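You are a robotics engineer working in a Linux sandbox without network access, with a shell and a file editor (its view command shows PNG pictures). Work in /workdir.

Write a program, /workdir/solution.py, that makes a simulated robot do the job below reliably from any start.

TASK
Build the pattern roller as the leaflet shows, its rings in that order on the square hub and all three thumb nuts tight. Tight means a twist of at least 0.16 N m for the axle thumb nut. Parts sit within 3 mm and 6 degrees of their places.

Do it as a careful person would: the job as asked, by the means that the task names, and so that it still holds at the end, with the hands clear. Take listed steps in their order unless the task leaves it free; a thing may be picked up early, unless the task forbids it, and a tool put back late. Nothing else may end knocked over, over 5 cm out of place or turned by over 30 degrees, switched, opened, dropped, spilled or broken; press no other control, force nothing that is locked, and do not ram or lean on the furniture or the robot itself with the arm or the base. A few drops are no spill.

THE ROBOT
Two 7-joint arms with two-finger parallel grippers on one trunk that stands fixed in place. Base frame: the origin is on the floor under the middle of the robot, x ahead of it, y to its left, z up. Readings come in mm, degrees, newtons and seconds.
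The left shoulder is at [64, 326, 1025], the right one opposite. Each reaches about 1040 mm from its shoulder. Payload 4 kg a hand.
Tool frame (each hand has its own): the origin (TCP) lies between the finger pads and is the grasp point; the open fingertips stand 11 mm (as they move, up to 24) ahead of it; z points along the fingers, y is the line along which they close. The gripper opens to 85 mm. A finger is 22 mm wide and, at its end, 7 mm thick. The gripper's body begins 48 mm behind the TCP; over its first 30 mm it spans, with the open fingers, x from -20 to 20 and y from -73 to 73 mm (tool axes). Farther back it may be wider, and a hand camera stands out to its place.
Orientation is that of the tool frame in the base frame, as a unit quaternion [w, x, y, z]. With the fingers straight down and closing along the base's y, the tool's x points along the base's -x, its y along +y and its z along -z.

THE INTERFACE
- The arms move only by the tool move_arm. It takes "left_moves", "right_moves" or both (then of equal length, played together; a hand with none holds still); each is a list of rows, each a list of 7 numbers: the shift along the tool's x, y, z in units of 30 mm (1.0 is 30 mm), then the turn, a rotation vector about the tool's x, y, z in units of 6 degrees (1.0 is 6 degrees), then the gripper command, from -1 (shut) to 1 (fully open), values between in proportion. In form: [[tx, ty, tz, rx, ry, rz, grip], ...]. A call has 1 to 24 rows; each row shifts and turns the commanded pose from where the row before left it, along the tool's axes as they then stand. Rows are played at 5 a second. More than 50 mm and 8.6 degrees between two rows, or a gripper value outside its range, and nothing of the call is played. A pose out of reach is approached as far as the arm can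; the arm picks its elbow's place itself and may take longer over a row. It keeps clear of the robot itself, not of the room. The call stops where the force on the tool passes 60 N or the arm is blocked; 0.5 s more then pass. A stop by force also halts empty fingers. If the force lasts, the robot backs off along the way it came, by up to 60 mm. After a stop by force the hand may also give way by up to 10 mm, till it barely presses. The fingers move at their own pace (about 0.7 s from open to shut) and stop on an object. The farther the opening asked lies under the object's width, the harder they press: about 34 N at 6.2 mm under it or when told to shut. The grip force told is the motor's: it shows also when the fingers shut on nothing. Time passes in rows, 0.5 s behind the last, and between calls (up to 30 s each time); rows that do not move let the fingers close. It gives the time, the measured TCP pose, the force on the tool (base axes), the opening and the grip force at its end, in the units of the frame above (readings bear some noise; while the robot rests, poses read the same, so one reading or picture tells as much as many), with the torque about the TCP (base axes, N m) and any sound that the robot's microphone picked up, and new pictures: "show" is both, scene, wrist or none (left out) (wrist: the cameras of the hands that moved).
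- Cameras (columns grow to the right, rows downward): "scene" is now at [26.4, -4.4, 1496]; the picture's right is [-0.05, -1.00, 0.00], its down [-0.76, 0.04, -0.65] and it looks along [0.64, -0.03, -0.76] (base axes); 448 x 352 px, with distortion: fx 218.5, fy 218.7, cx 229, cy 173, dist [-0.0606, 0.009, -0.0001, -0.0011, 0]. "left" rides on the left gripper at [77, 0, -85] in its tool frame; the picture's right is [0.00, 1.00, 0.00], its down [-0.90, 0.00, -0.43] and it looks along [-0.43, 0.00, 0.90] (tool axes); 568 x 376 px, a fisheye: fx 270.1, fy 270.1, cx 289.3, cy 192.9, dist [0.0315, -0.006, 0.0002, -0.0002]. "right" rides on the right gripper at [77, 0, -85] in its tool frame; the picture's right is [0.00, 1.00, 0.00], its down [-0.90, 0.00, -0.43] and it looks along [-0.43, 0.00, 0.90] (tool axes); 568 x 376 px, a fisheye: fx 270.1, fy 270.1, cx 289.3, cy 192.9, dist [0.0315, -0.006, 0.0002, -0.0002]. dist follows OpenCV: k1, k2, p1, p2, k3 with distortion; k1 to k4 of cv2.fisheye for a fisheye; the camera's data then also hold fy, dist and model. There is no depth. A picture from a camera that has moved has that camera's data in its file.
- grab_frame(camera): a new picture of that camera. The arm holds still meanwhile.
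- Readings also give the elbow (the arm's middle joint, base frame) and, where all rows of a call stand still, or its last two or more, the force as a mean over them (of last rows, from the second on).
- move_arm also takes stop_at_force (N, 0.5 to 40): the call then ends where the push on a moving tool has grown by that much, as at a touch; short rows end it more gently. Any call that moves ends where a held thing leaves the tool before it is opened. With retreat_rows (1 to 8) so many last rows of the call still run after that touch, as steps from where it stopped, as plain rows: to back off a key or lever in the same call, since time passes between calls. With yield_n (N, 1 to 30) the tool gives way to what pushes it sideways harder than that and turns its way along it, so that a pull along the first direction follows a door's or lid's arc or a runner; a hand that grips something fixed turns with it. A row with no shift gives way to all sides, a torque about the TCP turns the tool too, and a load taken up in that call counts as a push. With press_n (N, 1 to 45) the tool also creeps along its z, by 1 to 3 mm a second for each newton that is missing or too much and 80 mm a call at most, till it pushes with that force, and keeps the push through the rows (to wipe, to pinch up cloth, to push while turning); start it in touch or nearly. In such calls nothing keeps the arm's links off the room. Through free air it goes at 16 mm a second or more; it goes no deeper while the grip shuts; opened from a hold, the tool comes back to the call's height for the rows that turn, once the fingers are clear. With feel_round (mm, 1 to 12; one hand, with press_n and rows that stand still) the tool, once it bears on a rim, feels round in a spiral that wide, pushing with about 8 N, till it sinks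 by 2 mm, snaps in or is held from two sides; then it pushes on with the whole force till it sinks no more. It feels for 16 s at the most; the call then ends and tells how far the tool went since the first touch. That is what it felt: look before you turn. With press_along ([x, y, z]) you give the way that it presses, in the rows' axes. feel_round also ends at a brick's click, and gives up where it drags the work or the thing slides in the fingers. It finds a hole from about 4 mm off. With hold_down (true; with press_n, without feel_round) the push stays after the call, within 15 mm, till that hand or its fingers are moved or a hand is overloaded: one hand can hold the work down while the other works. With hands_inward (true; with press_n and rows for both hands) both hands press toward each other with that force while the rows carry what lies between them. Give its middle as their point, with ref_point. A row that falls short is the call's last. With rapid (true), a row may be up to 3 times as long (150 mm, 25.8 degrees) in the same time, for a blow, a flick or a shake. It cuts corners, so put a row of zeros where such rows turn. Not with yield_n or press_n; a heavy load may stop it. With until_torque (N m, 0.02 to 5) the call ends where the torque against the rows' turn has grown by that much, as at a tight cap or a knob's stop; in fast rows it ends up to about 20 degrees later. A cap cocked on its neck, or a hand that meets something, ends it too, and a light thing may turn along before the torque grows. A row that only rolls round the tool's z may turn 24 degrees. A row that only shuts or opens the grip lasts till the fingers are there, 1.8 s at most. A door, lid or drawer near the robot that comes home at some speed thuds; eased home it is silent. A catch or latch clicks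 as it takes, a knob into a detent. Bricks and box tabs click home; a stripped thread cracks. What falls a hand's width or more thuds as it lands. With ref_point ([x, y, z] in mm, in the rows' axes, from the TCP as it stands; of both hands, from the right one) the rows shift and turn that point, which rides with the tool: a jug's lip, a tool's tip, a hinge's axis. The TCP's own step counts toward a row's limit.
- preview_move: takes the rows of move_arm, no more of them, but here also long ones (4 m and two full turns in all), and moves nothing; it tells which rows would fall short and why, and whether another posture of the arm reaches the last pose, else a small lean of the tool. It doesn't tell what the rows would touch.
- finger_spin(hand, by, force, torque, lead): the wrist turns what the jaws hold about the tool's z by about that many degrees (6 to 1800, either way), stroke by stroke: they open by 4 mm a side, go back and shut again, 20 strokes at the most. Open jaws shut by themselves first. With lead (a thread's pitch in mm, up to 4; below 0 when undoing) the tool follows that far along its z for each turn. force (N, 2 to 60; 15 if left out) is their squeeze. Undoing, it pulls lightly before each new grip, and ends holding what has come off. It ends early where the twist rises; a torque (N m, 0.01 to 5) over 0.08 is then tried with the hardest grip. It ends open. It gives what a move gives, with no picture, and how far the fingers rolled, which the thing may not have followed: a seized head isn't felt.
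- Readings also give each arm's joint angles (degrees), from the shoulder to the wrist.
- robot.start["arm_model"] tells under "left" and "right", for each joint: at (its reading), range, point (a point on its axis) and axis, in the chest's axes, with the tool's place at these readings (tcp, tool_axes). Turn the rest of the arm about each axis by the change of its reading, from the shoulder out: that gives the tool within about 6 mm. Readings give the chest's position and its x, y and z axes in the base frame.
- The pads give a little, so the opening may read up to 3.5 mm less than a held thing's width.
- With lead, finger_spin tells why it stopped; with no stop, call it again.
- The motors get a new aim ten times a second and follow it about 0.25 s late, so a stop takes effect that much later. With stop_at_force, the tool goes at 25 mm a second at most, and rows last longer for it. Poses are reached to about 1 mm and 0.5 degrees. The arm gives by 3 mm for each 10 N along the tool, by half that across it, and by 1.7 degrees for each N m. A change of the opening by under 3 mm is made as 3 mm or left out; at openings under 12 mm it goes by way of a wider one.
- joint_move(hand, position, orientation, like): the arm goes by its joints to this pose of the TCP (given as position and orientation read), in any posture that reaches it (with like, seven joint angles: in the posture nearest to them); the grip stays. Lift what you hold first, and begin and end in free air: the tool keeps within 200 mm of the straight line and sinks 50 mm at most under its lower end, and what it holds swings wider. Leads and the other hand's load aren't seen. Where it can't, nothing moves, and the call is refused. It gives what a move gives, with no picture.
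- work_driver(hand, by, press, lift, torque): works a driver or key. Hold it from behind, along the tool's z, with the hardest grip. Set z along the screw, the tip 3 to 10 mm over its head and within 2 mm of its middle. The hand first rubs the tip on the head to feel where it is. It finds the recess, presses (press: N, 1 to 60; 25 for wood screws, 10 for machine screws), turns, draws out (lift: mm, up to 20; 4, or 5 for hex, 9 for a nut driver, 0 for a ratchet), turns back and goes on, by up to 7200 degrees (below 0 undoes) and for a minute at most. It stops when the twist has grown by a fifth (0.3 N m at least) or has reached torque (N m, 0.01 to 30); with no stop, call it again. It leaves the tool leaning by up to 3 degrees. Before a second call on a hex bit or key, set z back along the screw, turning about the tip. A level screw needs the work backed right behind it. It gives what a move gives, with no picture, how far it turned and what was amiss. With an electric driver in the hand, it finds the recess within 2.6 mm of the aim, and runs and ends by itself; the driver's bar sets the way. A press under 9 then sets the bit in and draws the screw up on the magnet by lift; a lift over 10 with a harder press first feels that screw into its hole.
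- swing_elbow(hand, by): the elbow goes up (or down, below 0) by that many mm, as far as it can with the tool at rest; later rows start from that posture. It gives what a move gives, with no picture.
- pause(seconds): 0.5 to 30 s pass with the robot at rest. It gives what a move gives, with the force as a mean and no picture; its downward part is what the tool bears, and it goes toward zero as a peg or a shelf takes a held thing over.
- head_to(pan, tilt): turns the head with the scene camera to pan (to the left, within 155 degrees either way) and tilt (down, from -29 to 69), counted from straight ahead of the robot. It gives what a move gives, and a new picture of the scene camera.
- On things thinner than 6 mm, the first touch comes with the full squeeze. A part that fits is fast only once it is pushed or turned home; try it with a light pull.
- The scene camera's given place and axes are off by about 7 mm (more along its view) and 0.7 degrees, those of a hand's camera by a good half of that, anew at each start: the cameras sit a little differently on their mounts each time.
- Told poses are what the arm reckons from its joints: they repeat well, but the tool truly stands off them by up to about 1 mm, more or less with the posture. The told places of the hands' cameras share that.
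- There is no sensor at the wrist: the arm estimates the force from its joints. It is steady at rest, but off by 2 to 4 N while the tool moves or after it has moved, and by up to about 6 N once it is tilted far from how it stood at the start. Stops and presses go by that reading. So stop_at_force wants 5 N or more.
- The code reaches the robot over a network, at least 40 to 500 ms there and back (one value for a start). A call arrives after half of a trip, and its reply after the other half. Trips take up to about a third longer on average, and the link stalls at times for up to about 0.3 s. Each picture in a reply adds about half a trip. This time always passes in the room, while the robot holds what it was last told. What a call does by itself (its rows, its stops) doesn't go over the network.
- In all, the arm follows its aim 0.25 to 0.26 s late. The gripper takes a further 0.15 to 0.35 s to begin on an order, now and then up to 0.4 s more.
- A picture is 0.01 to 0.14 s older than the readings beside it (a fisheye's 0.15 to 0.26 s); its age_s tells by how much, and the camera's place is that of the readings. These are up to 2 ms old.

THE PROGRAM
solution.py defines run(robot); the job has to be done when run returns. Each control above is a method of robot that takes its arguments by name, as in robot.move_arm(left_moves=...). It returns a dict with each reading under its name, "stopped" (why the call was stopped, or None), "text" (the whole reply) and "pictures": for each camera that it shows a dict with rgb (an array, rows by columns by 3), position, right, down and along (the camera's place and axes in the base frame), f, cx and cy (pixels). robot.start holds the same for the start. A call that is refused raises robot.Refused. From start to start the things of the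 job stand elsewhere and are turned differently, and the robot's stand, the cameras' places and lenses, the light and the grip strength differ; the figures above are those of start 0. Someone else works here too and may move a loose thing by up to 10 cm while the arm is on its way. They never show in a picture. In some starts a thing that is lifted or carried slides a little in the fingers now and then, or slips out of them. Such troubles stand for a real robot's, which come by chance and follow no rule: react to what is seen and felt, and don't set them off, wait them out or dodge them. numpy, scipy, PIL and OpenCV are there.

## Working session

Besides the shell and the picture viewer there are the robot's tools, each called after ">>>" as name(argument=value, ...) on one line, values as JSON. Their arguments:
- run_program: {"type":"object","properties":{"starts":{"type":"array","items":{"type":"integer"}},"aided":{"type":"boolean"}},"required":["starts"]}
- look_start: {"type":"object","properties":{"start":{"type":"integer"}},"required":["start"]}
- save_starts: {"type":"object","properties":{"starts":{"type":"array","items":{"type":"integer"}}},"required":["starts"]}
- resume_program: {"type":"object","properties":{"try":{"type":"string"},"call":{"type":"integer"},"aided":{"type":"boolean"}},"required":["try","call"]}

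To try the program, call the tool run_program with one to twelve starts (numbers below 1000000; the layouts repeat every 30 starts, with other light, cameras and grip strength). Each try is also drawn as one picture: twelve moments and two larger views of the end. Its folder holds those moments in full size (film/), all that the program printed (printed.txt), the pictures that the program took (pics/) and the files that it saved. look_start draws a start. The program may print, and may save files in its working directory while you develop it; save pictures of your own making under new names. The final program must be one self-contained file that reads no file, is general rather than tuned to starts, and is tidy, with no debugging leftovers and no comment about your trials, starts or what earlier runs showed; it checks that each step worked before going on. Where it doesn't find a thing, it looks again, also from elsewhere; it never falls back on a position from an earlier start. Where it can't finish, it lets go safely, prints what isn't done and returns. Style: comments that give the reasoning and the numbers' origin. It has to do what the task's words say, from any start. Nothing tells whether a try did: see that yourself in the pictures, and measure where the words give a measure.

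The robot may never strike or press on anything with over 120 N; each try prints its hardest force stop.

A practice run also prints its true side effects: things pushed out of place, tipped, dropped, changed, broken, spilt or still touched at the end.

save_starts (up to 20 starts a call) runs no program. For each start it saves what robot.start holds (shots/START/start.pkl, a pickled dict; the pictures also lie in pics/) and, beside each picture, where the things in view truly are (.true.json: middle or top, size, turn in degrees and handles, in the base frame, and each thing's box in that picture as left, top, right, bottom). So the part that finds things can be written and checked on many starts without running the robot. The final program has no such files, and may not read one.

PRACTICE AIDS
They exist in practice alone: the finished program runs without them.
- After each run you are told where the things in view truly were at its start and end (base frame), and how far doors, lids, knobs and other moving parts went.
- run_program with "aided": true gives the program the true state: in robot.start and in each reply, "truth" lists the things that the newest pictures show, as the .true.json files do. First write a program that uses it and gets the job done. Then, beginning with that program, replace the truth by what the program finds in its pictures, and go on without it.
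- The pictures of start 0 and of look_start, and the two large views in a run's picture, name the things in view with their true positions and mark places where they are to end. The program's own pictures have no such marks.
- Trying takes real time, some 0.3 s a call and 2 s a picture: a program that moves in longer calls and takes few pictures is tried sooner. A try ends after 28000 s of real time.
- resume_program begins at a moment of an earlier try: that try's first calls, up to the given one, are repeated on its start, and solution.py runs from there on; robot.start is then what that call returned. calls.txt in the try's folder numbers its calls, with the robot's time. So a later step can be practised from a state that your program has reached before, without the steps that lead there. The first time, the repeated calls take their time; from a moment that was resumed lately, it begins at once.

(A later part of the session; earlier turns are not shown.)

View /workdir/v/a.png

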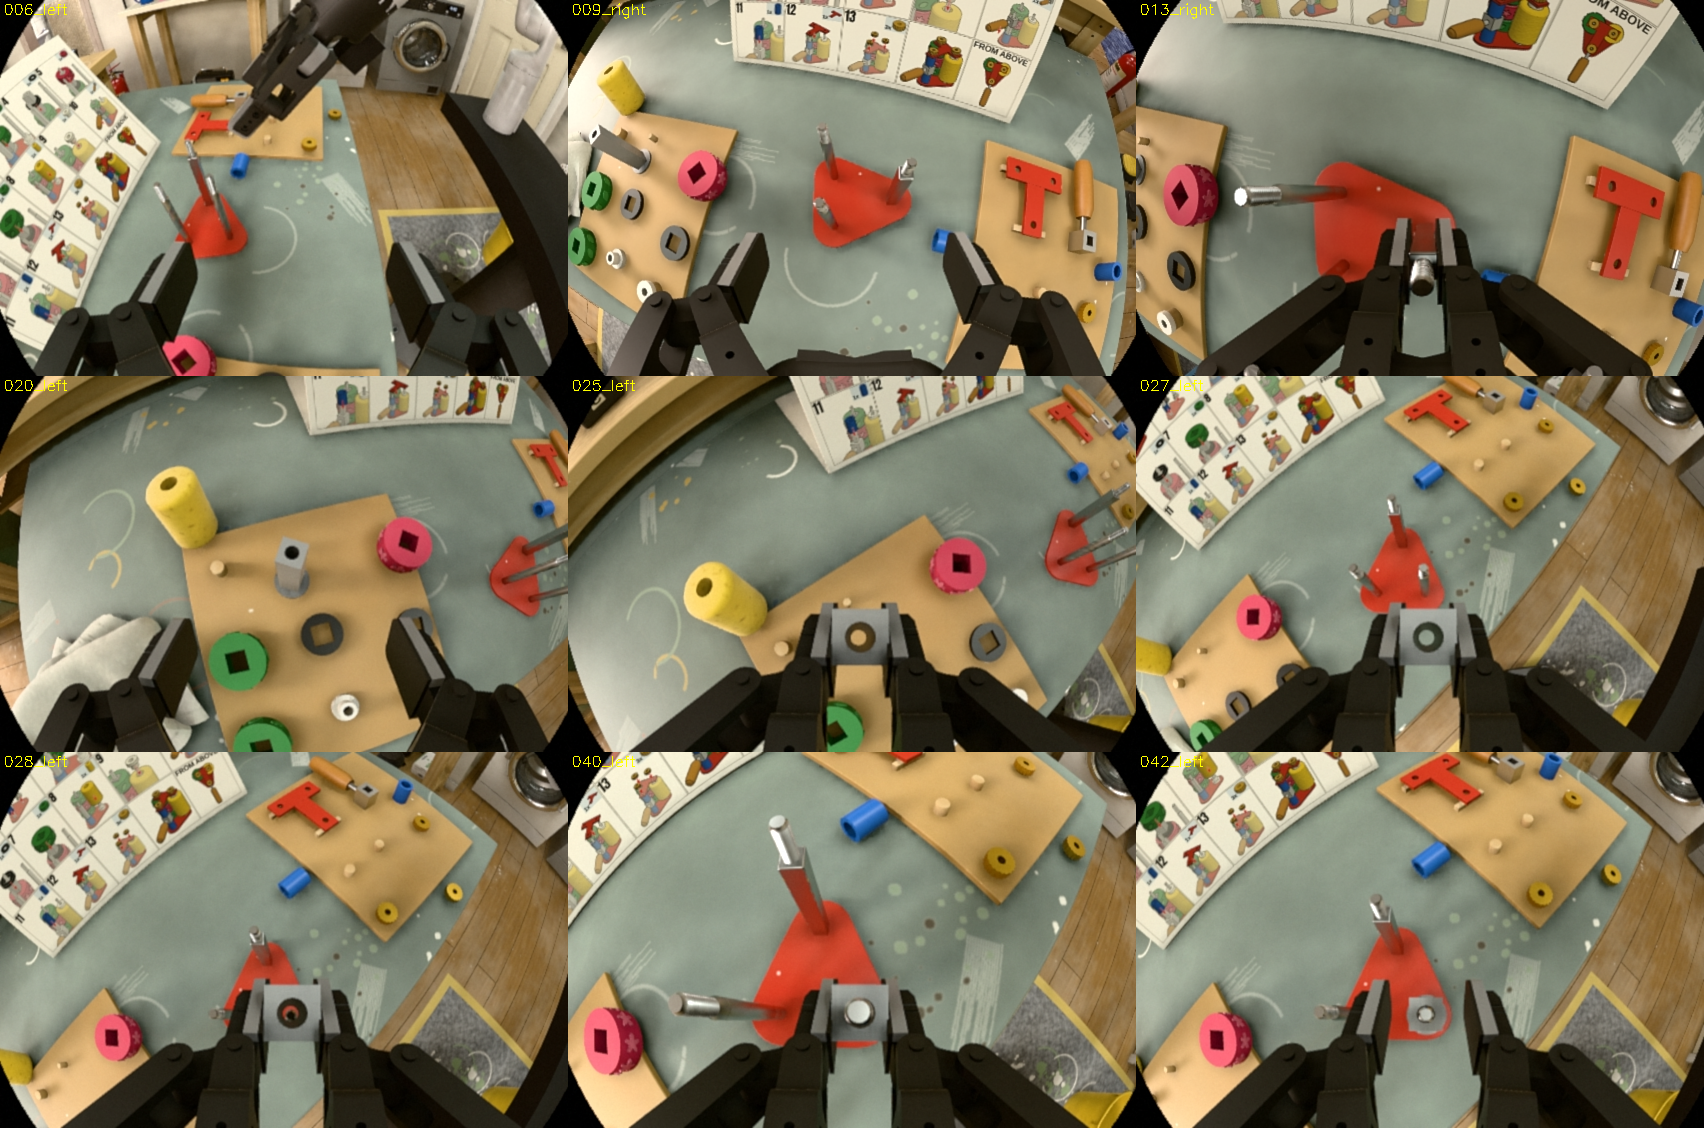

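```bash
cd /workdir && ls -la . src && cat src/00_head.py src/10_geom.py src/15_parts.py
```

```text
.:
total 112
drwxr-xr-x  8 agent agent  4096 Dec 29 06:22 .
drwxr-xr-x 22 root  root   4096 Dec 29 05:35 ..
-rw-r--r--  1 agent agent  1660 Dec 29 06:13 ba.py
-rw-r--r--  1 agent agent  2657 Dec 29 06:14 ba2.py
-rw-r--r--  1 agent agent   479 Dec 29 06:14 ba3.py
-rw-r--r--  1 agent agent   716 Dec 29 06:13 dev.py
-rw-r--r--  1 agent agent  3075 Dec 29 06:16 dims.py
-rw-r--r--  1 agent agent  1739 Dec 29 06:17 dims2.py
-rw-r--r--  1 agent agent  1354 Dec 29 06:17 dims3.py
-rw-r--r--  1 agent agent  1136 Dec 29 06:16 lib.py
-rw-r--r--  1 agent agent   456 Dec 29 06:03 mont.py
-rw-r--r--  1 agent agent   646 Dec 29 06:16 pads.py
drwxr-xr-x  2 agent agent  4096 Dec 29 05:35 pics
drwxr-xr-x  8 agent agent  4096 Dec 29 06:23 runs
-rw-r--r--  1 agent agent   733 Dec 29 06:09 sheet.py
drwxr-xr-x 32 agent agent  4096 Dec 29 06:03 shots
-rw-r--r--  1 agent agent 22652 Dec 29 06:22 solution.py
drwxr-xr-x  2 agent agent  4096 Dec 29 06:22 src
drwxr-xr-x  3 agent agent  4096 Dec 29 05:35 start0
-rw-r--r--  1 agent agent   544 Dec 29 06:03 surv.py
-rw-r--r--  1 agent agent   263 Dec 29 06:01 up.py
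drwxr-xr-x  2 agent agent  4096 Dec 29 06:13 v

src:
total 64
drwxr-xr-x 2 agent agent 4096 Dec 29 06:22 .
drwxr-xr-x 8 agent agent 4096 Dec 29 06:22 ..
-rw-r--r-- 1 agent agent   75 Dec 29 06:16 00_head.py
-rw-r--r-- 1 agent agent 6259 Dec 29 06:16 10_geom.py
-rw-r--r-- 1 agent agent 2650 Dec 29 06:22 15_parts.py
-rw-r--r-- 1 agent agent 6308 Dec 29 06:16 20_cam.py
-rw-r--r-- 1 agent agent 3133 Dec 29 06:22 30_arm.py
-rw-r--r-- 1 agent agent 3736 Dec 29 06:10 base0.py
-rw-r--r-- 1 agent agent  827 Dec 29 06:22 dev_tail.py
-rw-r--r-- 1 agent agent  589 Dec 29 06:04 t1.py
-rw-r--r-- 1 agent agent 1625 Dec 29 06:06 t2.py
-rw-r--r-- 1 agent agent 1775 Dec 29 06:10 t3.py
-rw-r--r-- 1 agent agent 1570 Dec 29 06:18 t4.py
-rw-r--r-- 1 agent agent 3400 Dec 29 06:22 t5.py
import numpy as np
import cv2
from scipy.spatial.transform import Rotation


# ---------------------------------------------------------------- poses (4 x 4, mm and degrees)

EX, EY, EZ = np.eye(3)


def turn(vector):
    """Rotation matrix of a rotation vector in degrees."""
    return cv2.Rodrigues(np.radians(np.asarray(vector, float)))[0]


def turn_vector(R):
    return np.degrees(Rotation.from_matrix(R).as_rotvec())


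def pose(p=(0, 0, 0), R=np.eye(3)):
    T = np.eye(4)
    T[:3, :3], T[:3, 3] = R, p
    return T


def inv(T):
    return pose(-T[:3, 3] @ T[:3, :3], T[:3, :3].T)


def apply(T, points):
    return np.asarray(points, float) @ T[:3, :3].T + T[:3, 3]


def shift(x=0.0, y=0.0, z=0.0):
    return pose((x, y, z))


def spin(degrees, axis=EZ):
    return pose(R=turn(degrees * axis))


def norm(v):
    return float(np.linalg.norm(v))


def unit(v):
    return np.asarray(v, float) / (norm(v) + 1e-12)


def wrap(angle, period=360.0):
    return (angle + period / 2) % period - period / 2


def heading(v):
    return float(np.degrees(np.arctan2(v[1], v[0])))


def angle_between(a, b):
    return float(np.degrees(np.arccos(np.clip(unit(a) @ unit(b), -1, 1))))


def tip_onto(a, b):
    """The smallest rotation that takes direction a to direction b."""
    axis = np.cross(a, b)
    if norm(axis) < 1e-9:
        axis = np.cross(a, EX if abs(a[0]) < 0.9 else EY)
    return turn(unit(axis) * angle_between(a, b))


def about(point, R):
    """The motion that turns things by R about a point."""
    return pose(point - R @ point, R)


# ---------------------------------------------------------------- shapes

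def circle(radius, x=0.0, y=0.0, sides=40):
    a = np.arange(sides) * 2 * np.pi / sides
    return np.c_[x + radius * np.cos(a), y + radius * np.sin(a)]


def rectangle(x0, x1, y0, y1):
    return np.array([[x0, y0], [x1, y0], [x1, y1], [x0, y1]], float)


def square(side, x=0.0, y=0.0):
    return rectangle(x - side / 2, x + side / 2, y - side / 2, y + side / 2)


class Solid:
    """A convex body between a lower and an upper outline (anticlockwise), or a hole of that form."""

    def __init__(self, outline, z0, z1, upper=None, place=np.eye(4), hole=False, drawn=True):
        upper = outline if upper is None else upper
        n = len(outline)
        self.lo = apply(place, np.c_[outline, np.full(n, z0)])
        self.hi = apply(place, np.c_[upper, np.full(n, z1)])
        self.hole, self.drawn = hole, drawn
        sides = np.cross(np.roll(self.lo, -1, 0) - self.lo, self.hi - self.lo)
        sides /= np.linalg.norm(sides, axis=1, keepdims=True)
        self.normals = np.vstack([sides, -place[:3, 2], place[:3, 2]])
        self.offsets = np.sum(self.normals * np.vstack([self.lo, self.lo[0], self.hi[0]]), 1)
        corners = np.vstack([self.lo, self.hi])
        self.middle = corners.mean(0)
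        self.radius = np.linalg.norm(corners - self.middle, axis=1).max()

    def edges(self):
        """Each edge as start, end and the normals of the two faces that meet in it."""
        n = len(self.lo)
        for i in range(n):
            j = (i + 1) % n
            side = self.normals[i]
            if self.hole:
                yield self.lo[i], self.lo[j], self.normals[n], self.normals[n]
                yield self.hi[i], self.hi[j], self.normals[n + 1], self.normals[n + 1]
            else:
                yield self.lo[i], self.lo[j], self.normals[n], side
                yield self.hi[i], self.hi[j], self.normals[n + 1], side
                yield self.lo[j], self.hi[j], side, self.normals[j]

    def distance(self, points):
        """Signed distance to the surface; near corners it errs on the small, safe side."""
        return (points @ self.normals.T - self.offsets).max(-1)

    def hides(self, eye, points, margin):
        """Which points this body, grown by the margin, covers as seen from the eye."""
        room = self.offsets + margin - self.normals @ eye
        rate = (points - eye) @ self.normals.T
        t = room / np.where(np.abs(rate) < 1e-9, 1e-9, rate)
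        enter = np.where(rate <= -1e-9, t, 0.0).max(1)
        leave = np.where(rate > -1e-9, t, 1.0).min(1)
        return enter < np.minimum(leave, 1.0)


class Shape:
    """Solids and holes, with points along all edges that a picture could show."""

    def __init__(self, *solids, spacing=1.2):
        self.solids = [s for s in solids if not s.hole]
        rows = []
        for number, solid in enumerate(solids):
            for a, b, n1, n2 in solid.edges() if solid.drawn else ():
                count = max(1, int(norm(b - a) / spacing))
                for t in (np.arange(count) + 0.5) / count:
                    rows.append(np.r_[a + t * (b - a), unit(b - a), n1, n2, solid.hole, number])
        rows = np.array(rows).reshape(-1, 14)
        # Edges that touch or lie inside another solid are not on the surface's outline.
        for number, solid in enumerate(solids):
            if not solid.hole and solid.drawn:
                buried = solid.distance(rows[:, :3] + 0.3 * (rows[:, 6:9] + rows[:, 9:12])) < -0.05
                rows = rows[~buried | (rows[:, 13] == number) | (rows[:, 12] > 0)]
        self.points, self.tangents, self.n1, self.n2 = np.split(rows[:, :12], 4, axis=1)
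        self.on_hole, self.owner = rows[:, 12] > 0, rows[:, 13].astype(int)
        self.crease = self.on_hole | (np.sum(self.n1 * self.n2, 1) < 0.7)
        self.corners = np.vstack([np.vstack([s.lo, s.hi]) for s in self.solids])
        self.middle = (self.corners.min(0) + self.corners.max(0)) / 2
        self.radius = np.linalg.norm(self.corners - self.middle, axis=1).max()

    def distance(self, points):
        return np.min([s.distance(points) for s in self.solids], 0)

    def hides(self, eye, points, margin):
        hidden = np.zeros(len(points), bool)
        for solid in self.solids:
            hidden |= solid.hides(eye, points, margin)
        return hidden

    def seen(self, eye):
        """Numbers of the edge points that show from the eye: outlines and creases, unless covered."""
        view = eye - self.points
        front1, front2 = np.sum(view * self.n1, 1) > 0, np.sum(view * self.n2, 1) > 0
        index = np.flatnonzero((front1 != front2) | (front1 & self.crease))
        return index[~self.hides(eye, self.points[index], -0.25)]


# ---------------------------------------------------------------- the kit

TABLE, BOARD = 740.0, 748.0
TIE, RING_AXLE, FOAM_AXLE = (0.0, 0.0), (65.0, 29.0), (65.0, -29.0)
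POSTS = (TIE, RING_AXLE, FOAM_AXLE)


def rod(radius, z0, z1, x=0.0, y=0.0, upper=None, **options):
    sides = 40 if radius > 10 else 20
    top = None if upper is None else circle(upper, x, y, sides)
    return Solid(circle(radius, x, y, sides), z0, z1, top, **options)


def base_outline():
    round_all = np.vstack([circle(23.9, *post) for post in POSTS]).astype(np.float32)
    return cv2.convexHull(round_all, clockwise=False)[:, 0].astype(float)


ALONG_HANDLE = pose((0, 0, 15), turn(90 * EY))
SHAPES = {
    "frame": Shape(Solid(base_outline(), 0, 4), Solid(square(11.6), 4, 102), rod(4.9, 4, 104, *RING_AXLE),
                   rod(4.9, 4, 104, *FOAM_AXLE), *[rod(3.95, 102, 126.5, *post) for post in POSTS]),
    "sleeve": Shape(rod(13, 0, 35), rod(8.6, 0, 35, hole=True)),
    "bush": Shape(rod(14, 0, 8), rod(8.9, 8, 21), rod(5.2, 0, 21, hole=True)),
    "hub": Shape(rod(19, 0, 4), Solid(square(20), 4, 100), rod(5.3, 0, 100, hole=True)),
    "leaf": Shape(rod(28.5, 0, 24), Solid(square(20.6), 0, 24, hole=True)),
    "flower": Shape(rod(28.5, 0, 28), Solid(square(20.6), 0, 28, hole=True)),
    "spacer": Shape(rod(22, 0, 8), Solid(square(20.6), 0, 8, hole=True)),
    "foam": Shape(rod(24, 0, 3.5, upper=27.5), rod(27.5, 3.5, 80.5), rod(27.5, 80.5, 84, upper=24),
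                  rod(9.1, 0, 84, hole=True)),
    "handle": Shape(Solid(square(26), 0, 30), Solid(square(12.6), 0, 30, hole=True),
                    rod(4, 13, 33, place=ALONG_HANDLE), rod(11, 33, 45, upper=14.5, place=ALONG_HANDLE),
                    rod(14.5, 45, 108, place=ALONG_HANDLE), rod(14.5, 108, 118, upper=10.5, place=ALONG_HANDLE)),
    "plate": Shape(Solid(rectangle(51, 79, -44, 44), 0, 6), Solid(rectangle(-14, 51, -14, 14), 0, 6),
                   *[rod(4.7, 0, 6, *post, hole=True) for post in POSTS]),
    "nut": Shape(rod(13.7, 0, 14), rod(4.1, 0, 14, hole=True)),
}


# ---------------------------------------------------------------- the hand

CAMERA = pose((77, 0, -85), np.array([[0, 1, 0], [-0.90259, 0, -0.43051], [-0.43051, 0, 0.90259]]).T)
WRIST = 309.5


def tip_ahead(gap):
    """How far the fingertips stand ahead of the TCP: they swing on links of 57.5 mm (11 mm open, 24 shut)."""
    return np.sqrt(57.5 ** 2 - (gap / 2 - 5.7) ** 2) - 33.0


def leaning(azimuth, lean):
    """Tool axes with the fingers leaning out from straight down toward the azimuth, camera on top."""
    return turn(azimuth * EZ) @ turn(-lean * EY) @ np.diag([1.0, -1.0, -1.0])
```

```bash
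cd /workdir && cat src/20_cam.py src/30_arm.py src/t5.py src/dev_tail.py
```

```text
# ---------------------------------------------------------------- hand cameras

class View:
    """One fisheye picture with the camera's pose (x right, y down, z along)."""

    def __init__(self, picture, mount):
        self.rgb = np.asarray(picture["rgb"], np.float32)
        self.f = np.array([picture["f"], picture.get("fy", picture["f"])], float)
        self.centre = np.array([picture["cx"], picture["cy"]], float)
        self.dist = np.asarray(picture["dist"], float)
        u, _, v = np.linalg.svd(np.array([picture["right"], picture["down"], picture["along"]], float).T)
        self.told = pose(picture["position"], u @ v)
        self.pose = self.told @ mount
        self.smooth = cv2.GaussianBlur(self.rgb, (0, 0), 0.7)

    def stretch(self, angle):
        return 1 + np.polyval(np.r_[self.dist[3::-1], 0.0], angle * angle)

    def pixels_of(self, local):
        r = np.hypot(local[..., 0], local[..., 1]) + 1e-9
        angle = np.arctan2(r, local[..., 2])
        return self.centre + self.f * local[..., :2] * (angle * self.stretch(angle) / r)[..., None]

    def pixels(self, points):
        return self.pixels_of(apply(inv(self.pose), points))

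    def rays(self, pixels):
        xy = (np.asarray(pixels, float) - self.centre) / self.f
        r = np.hypot(xy[..., 0], xy[..., 1]) + 1e-9
        angle = r
        for _ in range(6):
            angle = r / self.stretch(angle)
        local = np.concatenate([xy * (np.sin(angle) / r)[..., None], np.cos(angle)[..., None]], -1)
        return local @ self.pose[:3, :3].T

    def on_level(self, pixels, z):
        rays = self.rays(pixels)
        eye = self.pose[:3, 3]
        return eye + rays * ((z - eye[2]) / np.minimum(rays[..., 2:], -1e-3))

    def inside(self, pixels, border=4):
        """The lens's image circle ends about 295 px from the middle."""
        size = np.array(self.rgb.shape[1::-1])
        return (np.all((pixels > border) & (pixels < size - 1 - border), -1)
                & (np.linalg.norm(pixels - self.centre, axis=-1) < 1.06 * self.f[0]))


def sample(image, pixels):
    grid = np.asarray(pixels, np.float32).reshape(len(pixels), -1, 2)
    values = cv2.remap(image, grid, None, cv2.INTER_LINEAR, borderMode=cv2.BORDER_REPLICATE)
    return values.reshape(pixels.shape[:-1] + image.shape[2:])


def edge_points(view, shape, relative, covers=()):
    """The shape's visible edge points, their pixels and their normals in the picture.

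    relative is the shape's pose in the camera's frame; covers are (shape, pose) pairs, likewise.
    """
    index = shape.seen(inv(relative)[:3, 3])
    local = apply(relative, shape.points[index])
    pixels = view.pixels_of(local)
    along = view.pixels_of(local + 0.1 * shape.tangents[index] @ relative[:3, :3].T) - pixels
    length = np.linalg.norm(along, axis=1)
    # Edges that run nearly along the line of sight have no usable direction.
    keep = view.inside(pixels) & (length * np.linalg.norm(local, axis=1) > 0.03 * view.f[0])
    for other, place in covers:
        back = inv(place)
        keep &= ~other.hides(back[:3, 3], apply(back, local), 1.0)
    normals = along[keep][:, ::-1] * [1, -1] / length[keep, None]
    return index[keep], pixels[keep], normals


def edge_profile(view, pixels, normals, reach):
    """Colour change per pixel across each edge, at half-pixel steps within the reach."""
    steps = np.arange(-2 * round(reach) - 2, 2 * round(reach) + 3) * 0.5
    along = normals[:, ::-1] * [1, -1]
    line = pixels[:, None] + steps[:, None] * normals[:, None]
    colour = sum(sample(view.smooth, line + k * along[:, None]) for k in (-1, 0, 1)) / 3
    return steps[1:-1], np.linalg.norm(colour[:, 2:] - colour[:, :-2], axis=2)


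def find_edges(view, pixels, normals, reach):
    """Offset and strength of the most likely picture edge across each model edge point."""
    steps, change = edge_profile(view, pixels, normals, reach)
    middle = change[:, 1:-1]
    peak = (middle >= change[:, :-2]) & (middle > change[:, 2:])
    merit = peak * np.sqrt(middle) * np.exp(-0.5 * (steps[1:-1] / (0.7 * reach)) ** 2)
    best = merit.argmax(1) + 1
    rows = np.arange(len(best))
    a, b, c = change[rows, best - 1], change[rows, best], change[rows, best + 1]
    offset = steps[best] + 0.25 * np.clip((a - c) / np.minimum(a - 2 * b + c, -1e-6), -1, 1)
    return offset, np.where(merit.max(1) > 0, b, 0.0)


def fit_edges(layout, spread, reaches=(6, 4, 3, 2, 2), start=None):
    """Gauss-Newton fit of parameters x so that model edges lie on picture edges.

    layout(x) lists (view, shape, pose in the camera's frame, covers); spread is each parameter's
    prior standard deviation about zero. Returns x and its covariance.
    """
    spread = np.asarray(spread, float)
    x = np.zeros(len(spread)) if start is None else np.array(start, float)
    information = np.diag(spread ** -2.0)
    for reach in reaches:
        now = layout(x)
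        nudged = [layout(x + 0.01 * e) for e in np.eye(len(x))]
        slopes, offsets, weights = [], [], []
        for k, (view, shape, relative, covers) in enumerate(now):
            index, pixels, normals = edge_points(view, shape, relative, covers)
            if len(index) < 4:
                continue
            offset, strength = find_edges(view, pixels, normals, reach)
            moved = view.pixels_of(np.array([apply(n[k][2], n[k][1].points[index]) for n in nudged]))
            slopes.append(np.sum((moved - pixels) * normals, 2).T / 0.01)
            offsets.append(offset)
            # Grain alone gives changes of 2 to 3 grey levels a pixel; real edges count fully from 15.
            weights.append(np.clip((strength - 3) / 12, 0, 1))
        if not slopes:
            break
        J, r, w = np.vstack(slopes), np.concatenate(offsets), np.concatenate(weights)
        step = np.zeros(len(x))
        for width in np.geomspace(0.6 * reach, 0.2 * reach, 5):
            robust = w / (1 + ((r - J @ step) / width) ** 2) ** 2
            information = (J.T * robust) @ J + np.diag(spread ** -2.0)
            step = np.linalg.solve(information, J.T @ (robust * r) - x / spread ** 2)
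        x = x + step
    return x, np.linalg.inv(information)


def nudge(x):
    """A small motion: three shifts and a rotation vector."""
    return pose(x[:3], turn(x[3:6]))


# ---------------------------------------------------------------- the arms

POSTURE = [0, 30, -10, 100, 10, 25, 0]


class Arm:
    """One arm. It keeps the commanded pose (aim), because rows count from that and not from the reading."""

    def __init__(self, robot, name):
        self.robot, self.name = robot, name
        self.side = 1 if name == "left" else -1
        self.shoulder = np.array([64.0, 326.0 * self.side, 1025.0])
        self.mount = np.eye(4)
        self.opening = 85.0
        self.read(robot.start)
        self.aim = self.pose

    def read(self, reply):
        w, x, y, z = reply[self.name + "_orientation"]
        self.pose = pose(reply[self.name + "_position"], Rotation.from_quat([x, y, z, w]).as_matrix())
        self.force = np.array(reply[self.name + "_ft_force"], float)
        self.torque = np.array(reply[self.name + "_ft_torque"], float)
        self.gap = reply[self.name + "_finger_gap"]
        self.joints = np.array(reply[self.name + "_joint angles"], float)
        self.reply = reply

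    def rows_through(self, poses, step):
        rows, here = [], self.aim
        for there in poses:
            travel = there[:3, 3] - here[:3, 3]
            swing = turn_vector(here[:3, :3].T @ there[:3, :3])
            count = max(1, int(np.ceil(max(norm(travel) / step, norm(swing) / 8.0) - 1e-6)))
            for k in range(count):
                axes = here[:3, :3] @ turn(swing * k / count)
                rows.append([*(travel @ axes / count / 30), *(swing / count / 6), self.opening / 42.5 - 1])
            here = there
        return np.array(rows).tolist()

    def move(self, *poses, step=45.0, picture=False, loaded=False, **options):
        """Goes through the poses in straight lines; tells whether the last one was reached."""
        if picture:
            poses += (poses[-1],) * 2
        rows = self.rows_through(poses, step)
        while rows:
            part, rows = rows[:24], rows[24:]
            if picture and not rows:
                options["show"] = "wrist"
            self.read(self.robot.move_arm(**{self.name + "_moves": part}, **options))
            if self.reply["stopped"]:
                self.aim = self.pose
                return False
        error = inv(poses[-1]) @ self.pose
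        there = norm(error[:3, 3]) < 3 and norm(turn_vector(error[:3, :3])) < 1.5
        self.aim = poses[-1] if (there or loaded) and "press_n" not in options else self.pose
        return there

    def jump(self, goal):
        x, y, z, w = Rotation.from_matrix(goal[:3, :3]).as_quat().tolist()
        self.read(self.robot.joint_move(hand=self.name, position=goal[:3, 3].tolist(), orientation=[w, x, y, z],
                                        like=POSTURE))
        self.aim = self.pose if self.reply["stopped"] else goal

    def open_to(self, opening):
        self.opening = float(np.clip(opening, 0, 85))
        self.move(self.aim, loaded=True)

    def view(self):
        reply = self.reply if self.name in self.reply.get("pictures", {}) else self.robot.grab_frame(camera=self.name)
        return View(reply["pictures"][self.name], self.mount)
XR=np.array([1.5,2.1,-4.6,-.04,0,.2]); XL=np.array([0.27,.14,6.0,.22,-.43,.09])
def up(T,z): return pose([T[0,3],T[1,3],max(z,T[2,3])],T[:3,:3])
def travel(a,T,z=930,**k): return a.move(up(a.aim,z),up(T,z),T,**k)
def look_pose(t,az,lean,dist):
    R=leaning(az,lean); C=R@CAMERA[:3,:3]
    return pose(np.array(t)-C[:,2]*dist,C)@inv(CAMERA)
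def pads(g):
    z=tip_ahead(g)
    return Shape(Solid(rectangle(-13,13,g/2,g/2+30),z-60,z),Solid(rectangle(-13,13,-g/2-30,-g/2),z-60,z))
def refine(a,views,name,T0,sd=(3,3,1,.01,.01,5),extra=()):
    def layout(x):
        return [(v,SHAPES[name],inv(v.pose)@T0@nudge(x),[(pads(a.gap),inv(CAMERA@a.mount))]+[(SHAPES[n],inv(v.pose)@T) for n,T in extra]) for v in views]
    x,C=fit_edges(layout,sd); print('  fit',name,x); return T0@nudge(x)
def grasp_pose(P,az,lean,width,c):
    # pad's low corner on the part's axis, c above its foot
    R=leaning(az,lean)
    return pose(P[:3,3]+[0,0,c]-R@[-11,0,tip_ahead(width)],R)
def tool_of(a,v): return v.told@inv(CAMERA)
def pick(a,name,P,az,width,c,lean=40):
    a.opening=85
    travel(a,look_pose(apply(P,SHAPES[name].middle),az,lean,200+SHAPES[name].middle[2]),picture=True); v=a.view()
    P=refine(a,[v],name,P)
    if name=='hub': az=az+wrap(heading(P[:3,0])-az,90)
    G=grasp_pose(P,az,lean,width,c); a.opening=width+14
    a.move(shift(z=50)@G,G,step=25); a.open_to(0); brief(a,'grip')
    H=inv(a.pose)@P
    a.move(shift(z=20)@a.aim,step=10); a.move(up(a.aim,930),picture=True); v=a.view()
    H2=inv(tool_of(a,v))@refine(a,[v],name,tool_of(a,v)@H,(2,2,1,1,1,2))
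    return H2
def main(robot):
    L=Arm(robot,'left'); R=Arm(robot,'right'); L.mount=nudge(XL); R.mount=nudge(XR)
    for a in (L,R): a.jump(pose([520,300*a.side,1020],leaning(0,25)))
    R.move(pose([640,-60,930],leaning(0,40))); L.move(pose([600,130,960],leaning(-90,65)),picture=True)
    L.move(pose([520,300,1000],leaning(0,25)))
    F=pose([724.3,-74,740],turn([0,0,100.3]))
    travel(R,look_pose(apply(F,[40,0,50]),10,40,260),picture=True); F=refine(R,[R.view()],'frame',F)
    az=heading(F[:3,0])-90
    G=grasp_pose(F,az,25,12,70); R.opening=30
    R.move(shift(z=70)@G,G,step=25); R.open_to(0); H=inv(G)@F
    F=pose([640,-50,740],turn([0,0,132]))
    R.move(shift(z=12)@G,step=6,picture=True); brief(R,'lift')
    R.move(shift(z=12)@F@inv(H),F@inv(H),step=12); R.open_to(30); R.move(shift(z=80)@R.aim); R.move(pose([520,-300,1000],leaning(0,25)))
    H=pick(L,'hub',pose([718,286,748],turn([0,0,-128])),-20,20,62)
    A=F@shift(*RING_AXLE)
    def aligned(A,H,az):
        return min((A@spin(k*90) for k in range(4)),key=lambda S:abs(wrap(heading((S@inv(H))[:3,0])-az)))
    S=aligned(A,H,-40)
    travel(L,shift(-40,40,140)@S@inv(H),z=990,picture=True); v=L.view()
    F=refine(L,[v],'frame',F,(3,3,.5,.01,.01,3),[('hub',tool_of(L,v)@H)])
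    H=inv(tool_of(L,v))@refine(L,[v],'hub',tool_of(L,v)@H,(2,2,1,1,1,2))
    S=aligned(F@shift(*RING_AXLE),H,-40)
    print('cam-tool',(inv(L.pose)@tool_of(L,v))[:3,3])
    H=inv(L.pose)@tool_of(L,v)@H
    L.move(shift(z=131)@S@inv(H),picture=True); brief(L,'hover')
    for z in (120,108,101,96,80,50,20,4):
        L.move(shift(z=z)@S@inv(H),step=4,loaded=True); brief(L,f'z{z}')
        if L.force[2]>10: break
    L.view()
    L.open_to(34); L.move(shift(z=70)@L.aim,picture=True); print([t for t in L.reply['truth'] if t['name'][:4] in('patt','squa')])
    robot.mark(('state',F))

import pickle
np.set_printoptions(precision=2,suppress=True,linewidth=200)
class Log:
    def __init__(s,robot):
        s._r=robot; s.start=robot.start; s.Refused=robot.Refused; s.log=[]
    def __getattr__(s,n):
        f=getattr(s._r,n)
        def g(**k):
            r=f(**k); s.log.append((n,k,r)); return r
        return g
    def mark(s,t): s.log.append(('mark',t,None))
    def save(s): pickle.dump((s.start,s.log),open('log.pkl','wb'))
def brief(a,tag=''):
    r=a.reply
    print(f"{tag} t={r['time_s']} p={a.pose[:3,3]} aim-p={a.aim[:3,3]-a.pose[:3,3]} F={a.force} M={a.torque} gap={a.gap}",r['stopped'] or '', ' | '.join(l for l in r['text'].split('\n') if not l.startswith(('time_s','left','right','chest','head','stopped'))))
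def run(robot):
    robot=Log(robot)
    try: main(robot)
    finally: robot.save()
```

```bash
cd /workdir && cat lib.py dev.py surv.py; cat ba3.py
```

```text
import glob,pickle,sys
for _f in ('00_head','10_geom','20_cam'): exec(compile(open(f'/workdir/src/{_f}.py').read(),_f,'exec'))
from dev import load,q2R
def overlay(view,items,scale=4,pad=14,box=None,res=False):
    pts=[edge_points(view,s,r,c) for s,r,c in items]
    allp=np.vstack([p[1] for p in pts]+[np.zeros((0,2))])
    if box is None:
        if len(allp)==0: allp=np.array([[284,188.]])
        x0,y0=np.maximum(allp.min(0)-pad,0).astype(int); x1,y1=(allp.max(0)+pad).astype(int)
    else: x0,y0,x1,y1=box
    im=view.rgb[y0:y1,x0:x1,::-1].astype(np.uint8)
    if scale>20: scale=scale/max(im.shape[:2])
    im=cv2.resize(im,None,fx=scale,fy=scale,interpolation=cv2.INTER_CUBIC)
    for p in allp: cv2.circle(im,tuple(np.round(((p-[x0,y0]+.5)*scale-.5)*16).astype(int)),int(12),(255,255,0),-1,cv2.LINE_AA,4)
    return im
def sheet(ims,cols,out):
    h=max(i.shape[0] for i in ims); w=max(i.shape[1] for i in ims)
    ims=[cv2.copyMakeBorder(i,0,h-i.shape[0],0,w-i.shape[1],0) for i in ims]
    while len(ims)%cols: ims.append(ims[0]*0)
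    cv2.imwrite(out,np.vstack([np.hstack(ims[i:i+cols]) for i in range(0,len(ims),cols)]))
import pickle,numpy as np,cv2,sys
from scipy.spatial.transform import Rotation as Rot
np.set_printoptions(precision=2,suppress=True,linewidth=200)
def q2R(q): return Rot.from_quat([q[1],q[2],q[3],q[0]]).as_matrix()
def load(run):
    start,log=pickle.load(open(f'/workdir/runs/{run}/log.pkl','rb'))
    out=[];last=dict(start);tag=''
    for h in('left','right'):
        out.append(dict(hand=h,pic=start['pictures'][h],r=start,tag='start',i=0))
    for i,(n,k,r) in enumerate(log):
        if n=='mark': tag=k; continue
        if 'left_position' in r: last=r
        for h,p in r.get('pictures',{}).items():
            out.append(dict(hand=h,pic=p,r=last,tag=tag,i=i,truth=r.get('truth'))); tag=''
    return out
import json,glob,pickle,sys
for s in range(30):
    seen={}
    for f in sorted(glob.glob(f'shots/{s}/pics/*.true.json')):
        for t in json.load(open(f))['things']:
            seen[(t['name'],tuple(t['centre']))]=t
    print('---',s, len(seen))
    for k in sorted(seen):
        t=seen[k]
        extra={a:b for a,b in t.items() if a not in('name','centre','size','yaw','tilt','foot_top_z','box')}
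        print(f"{t['name'][:14]:14s}",[int(x) for x in t['centre']],int(t['yaw']),t['tilt'],[int(x) for x in t['foot_top_z']],extra or '')
from ba2 import *
for hand,(x0,y0) in (('left',(420,-60)),('right',(420,-400))):
    A=[e for e in load('006_start0') if e['hand']==hand]
    E=[e for e in A if e['tag']=='cal']+[e for e in A if e['tag'] in('start','spacer','flower','hub','bush2')]+([A[-1]] if hand=='right' else [])
    P,obs=tracks(E,x0,y0); print(hand,len(P),len(obs),np.bincount([o[1] for o in obs]))
    for mode in('cam','tool'):
        solve(E,P,obs,mode,0.4,0.06)
    solve(E,P,obs,'cam',0.4,0.06,True)
```

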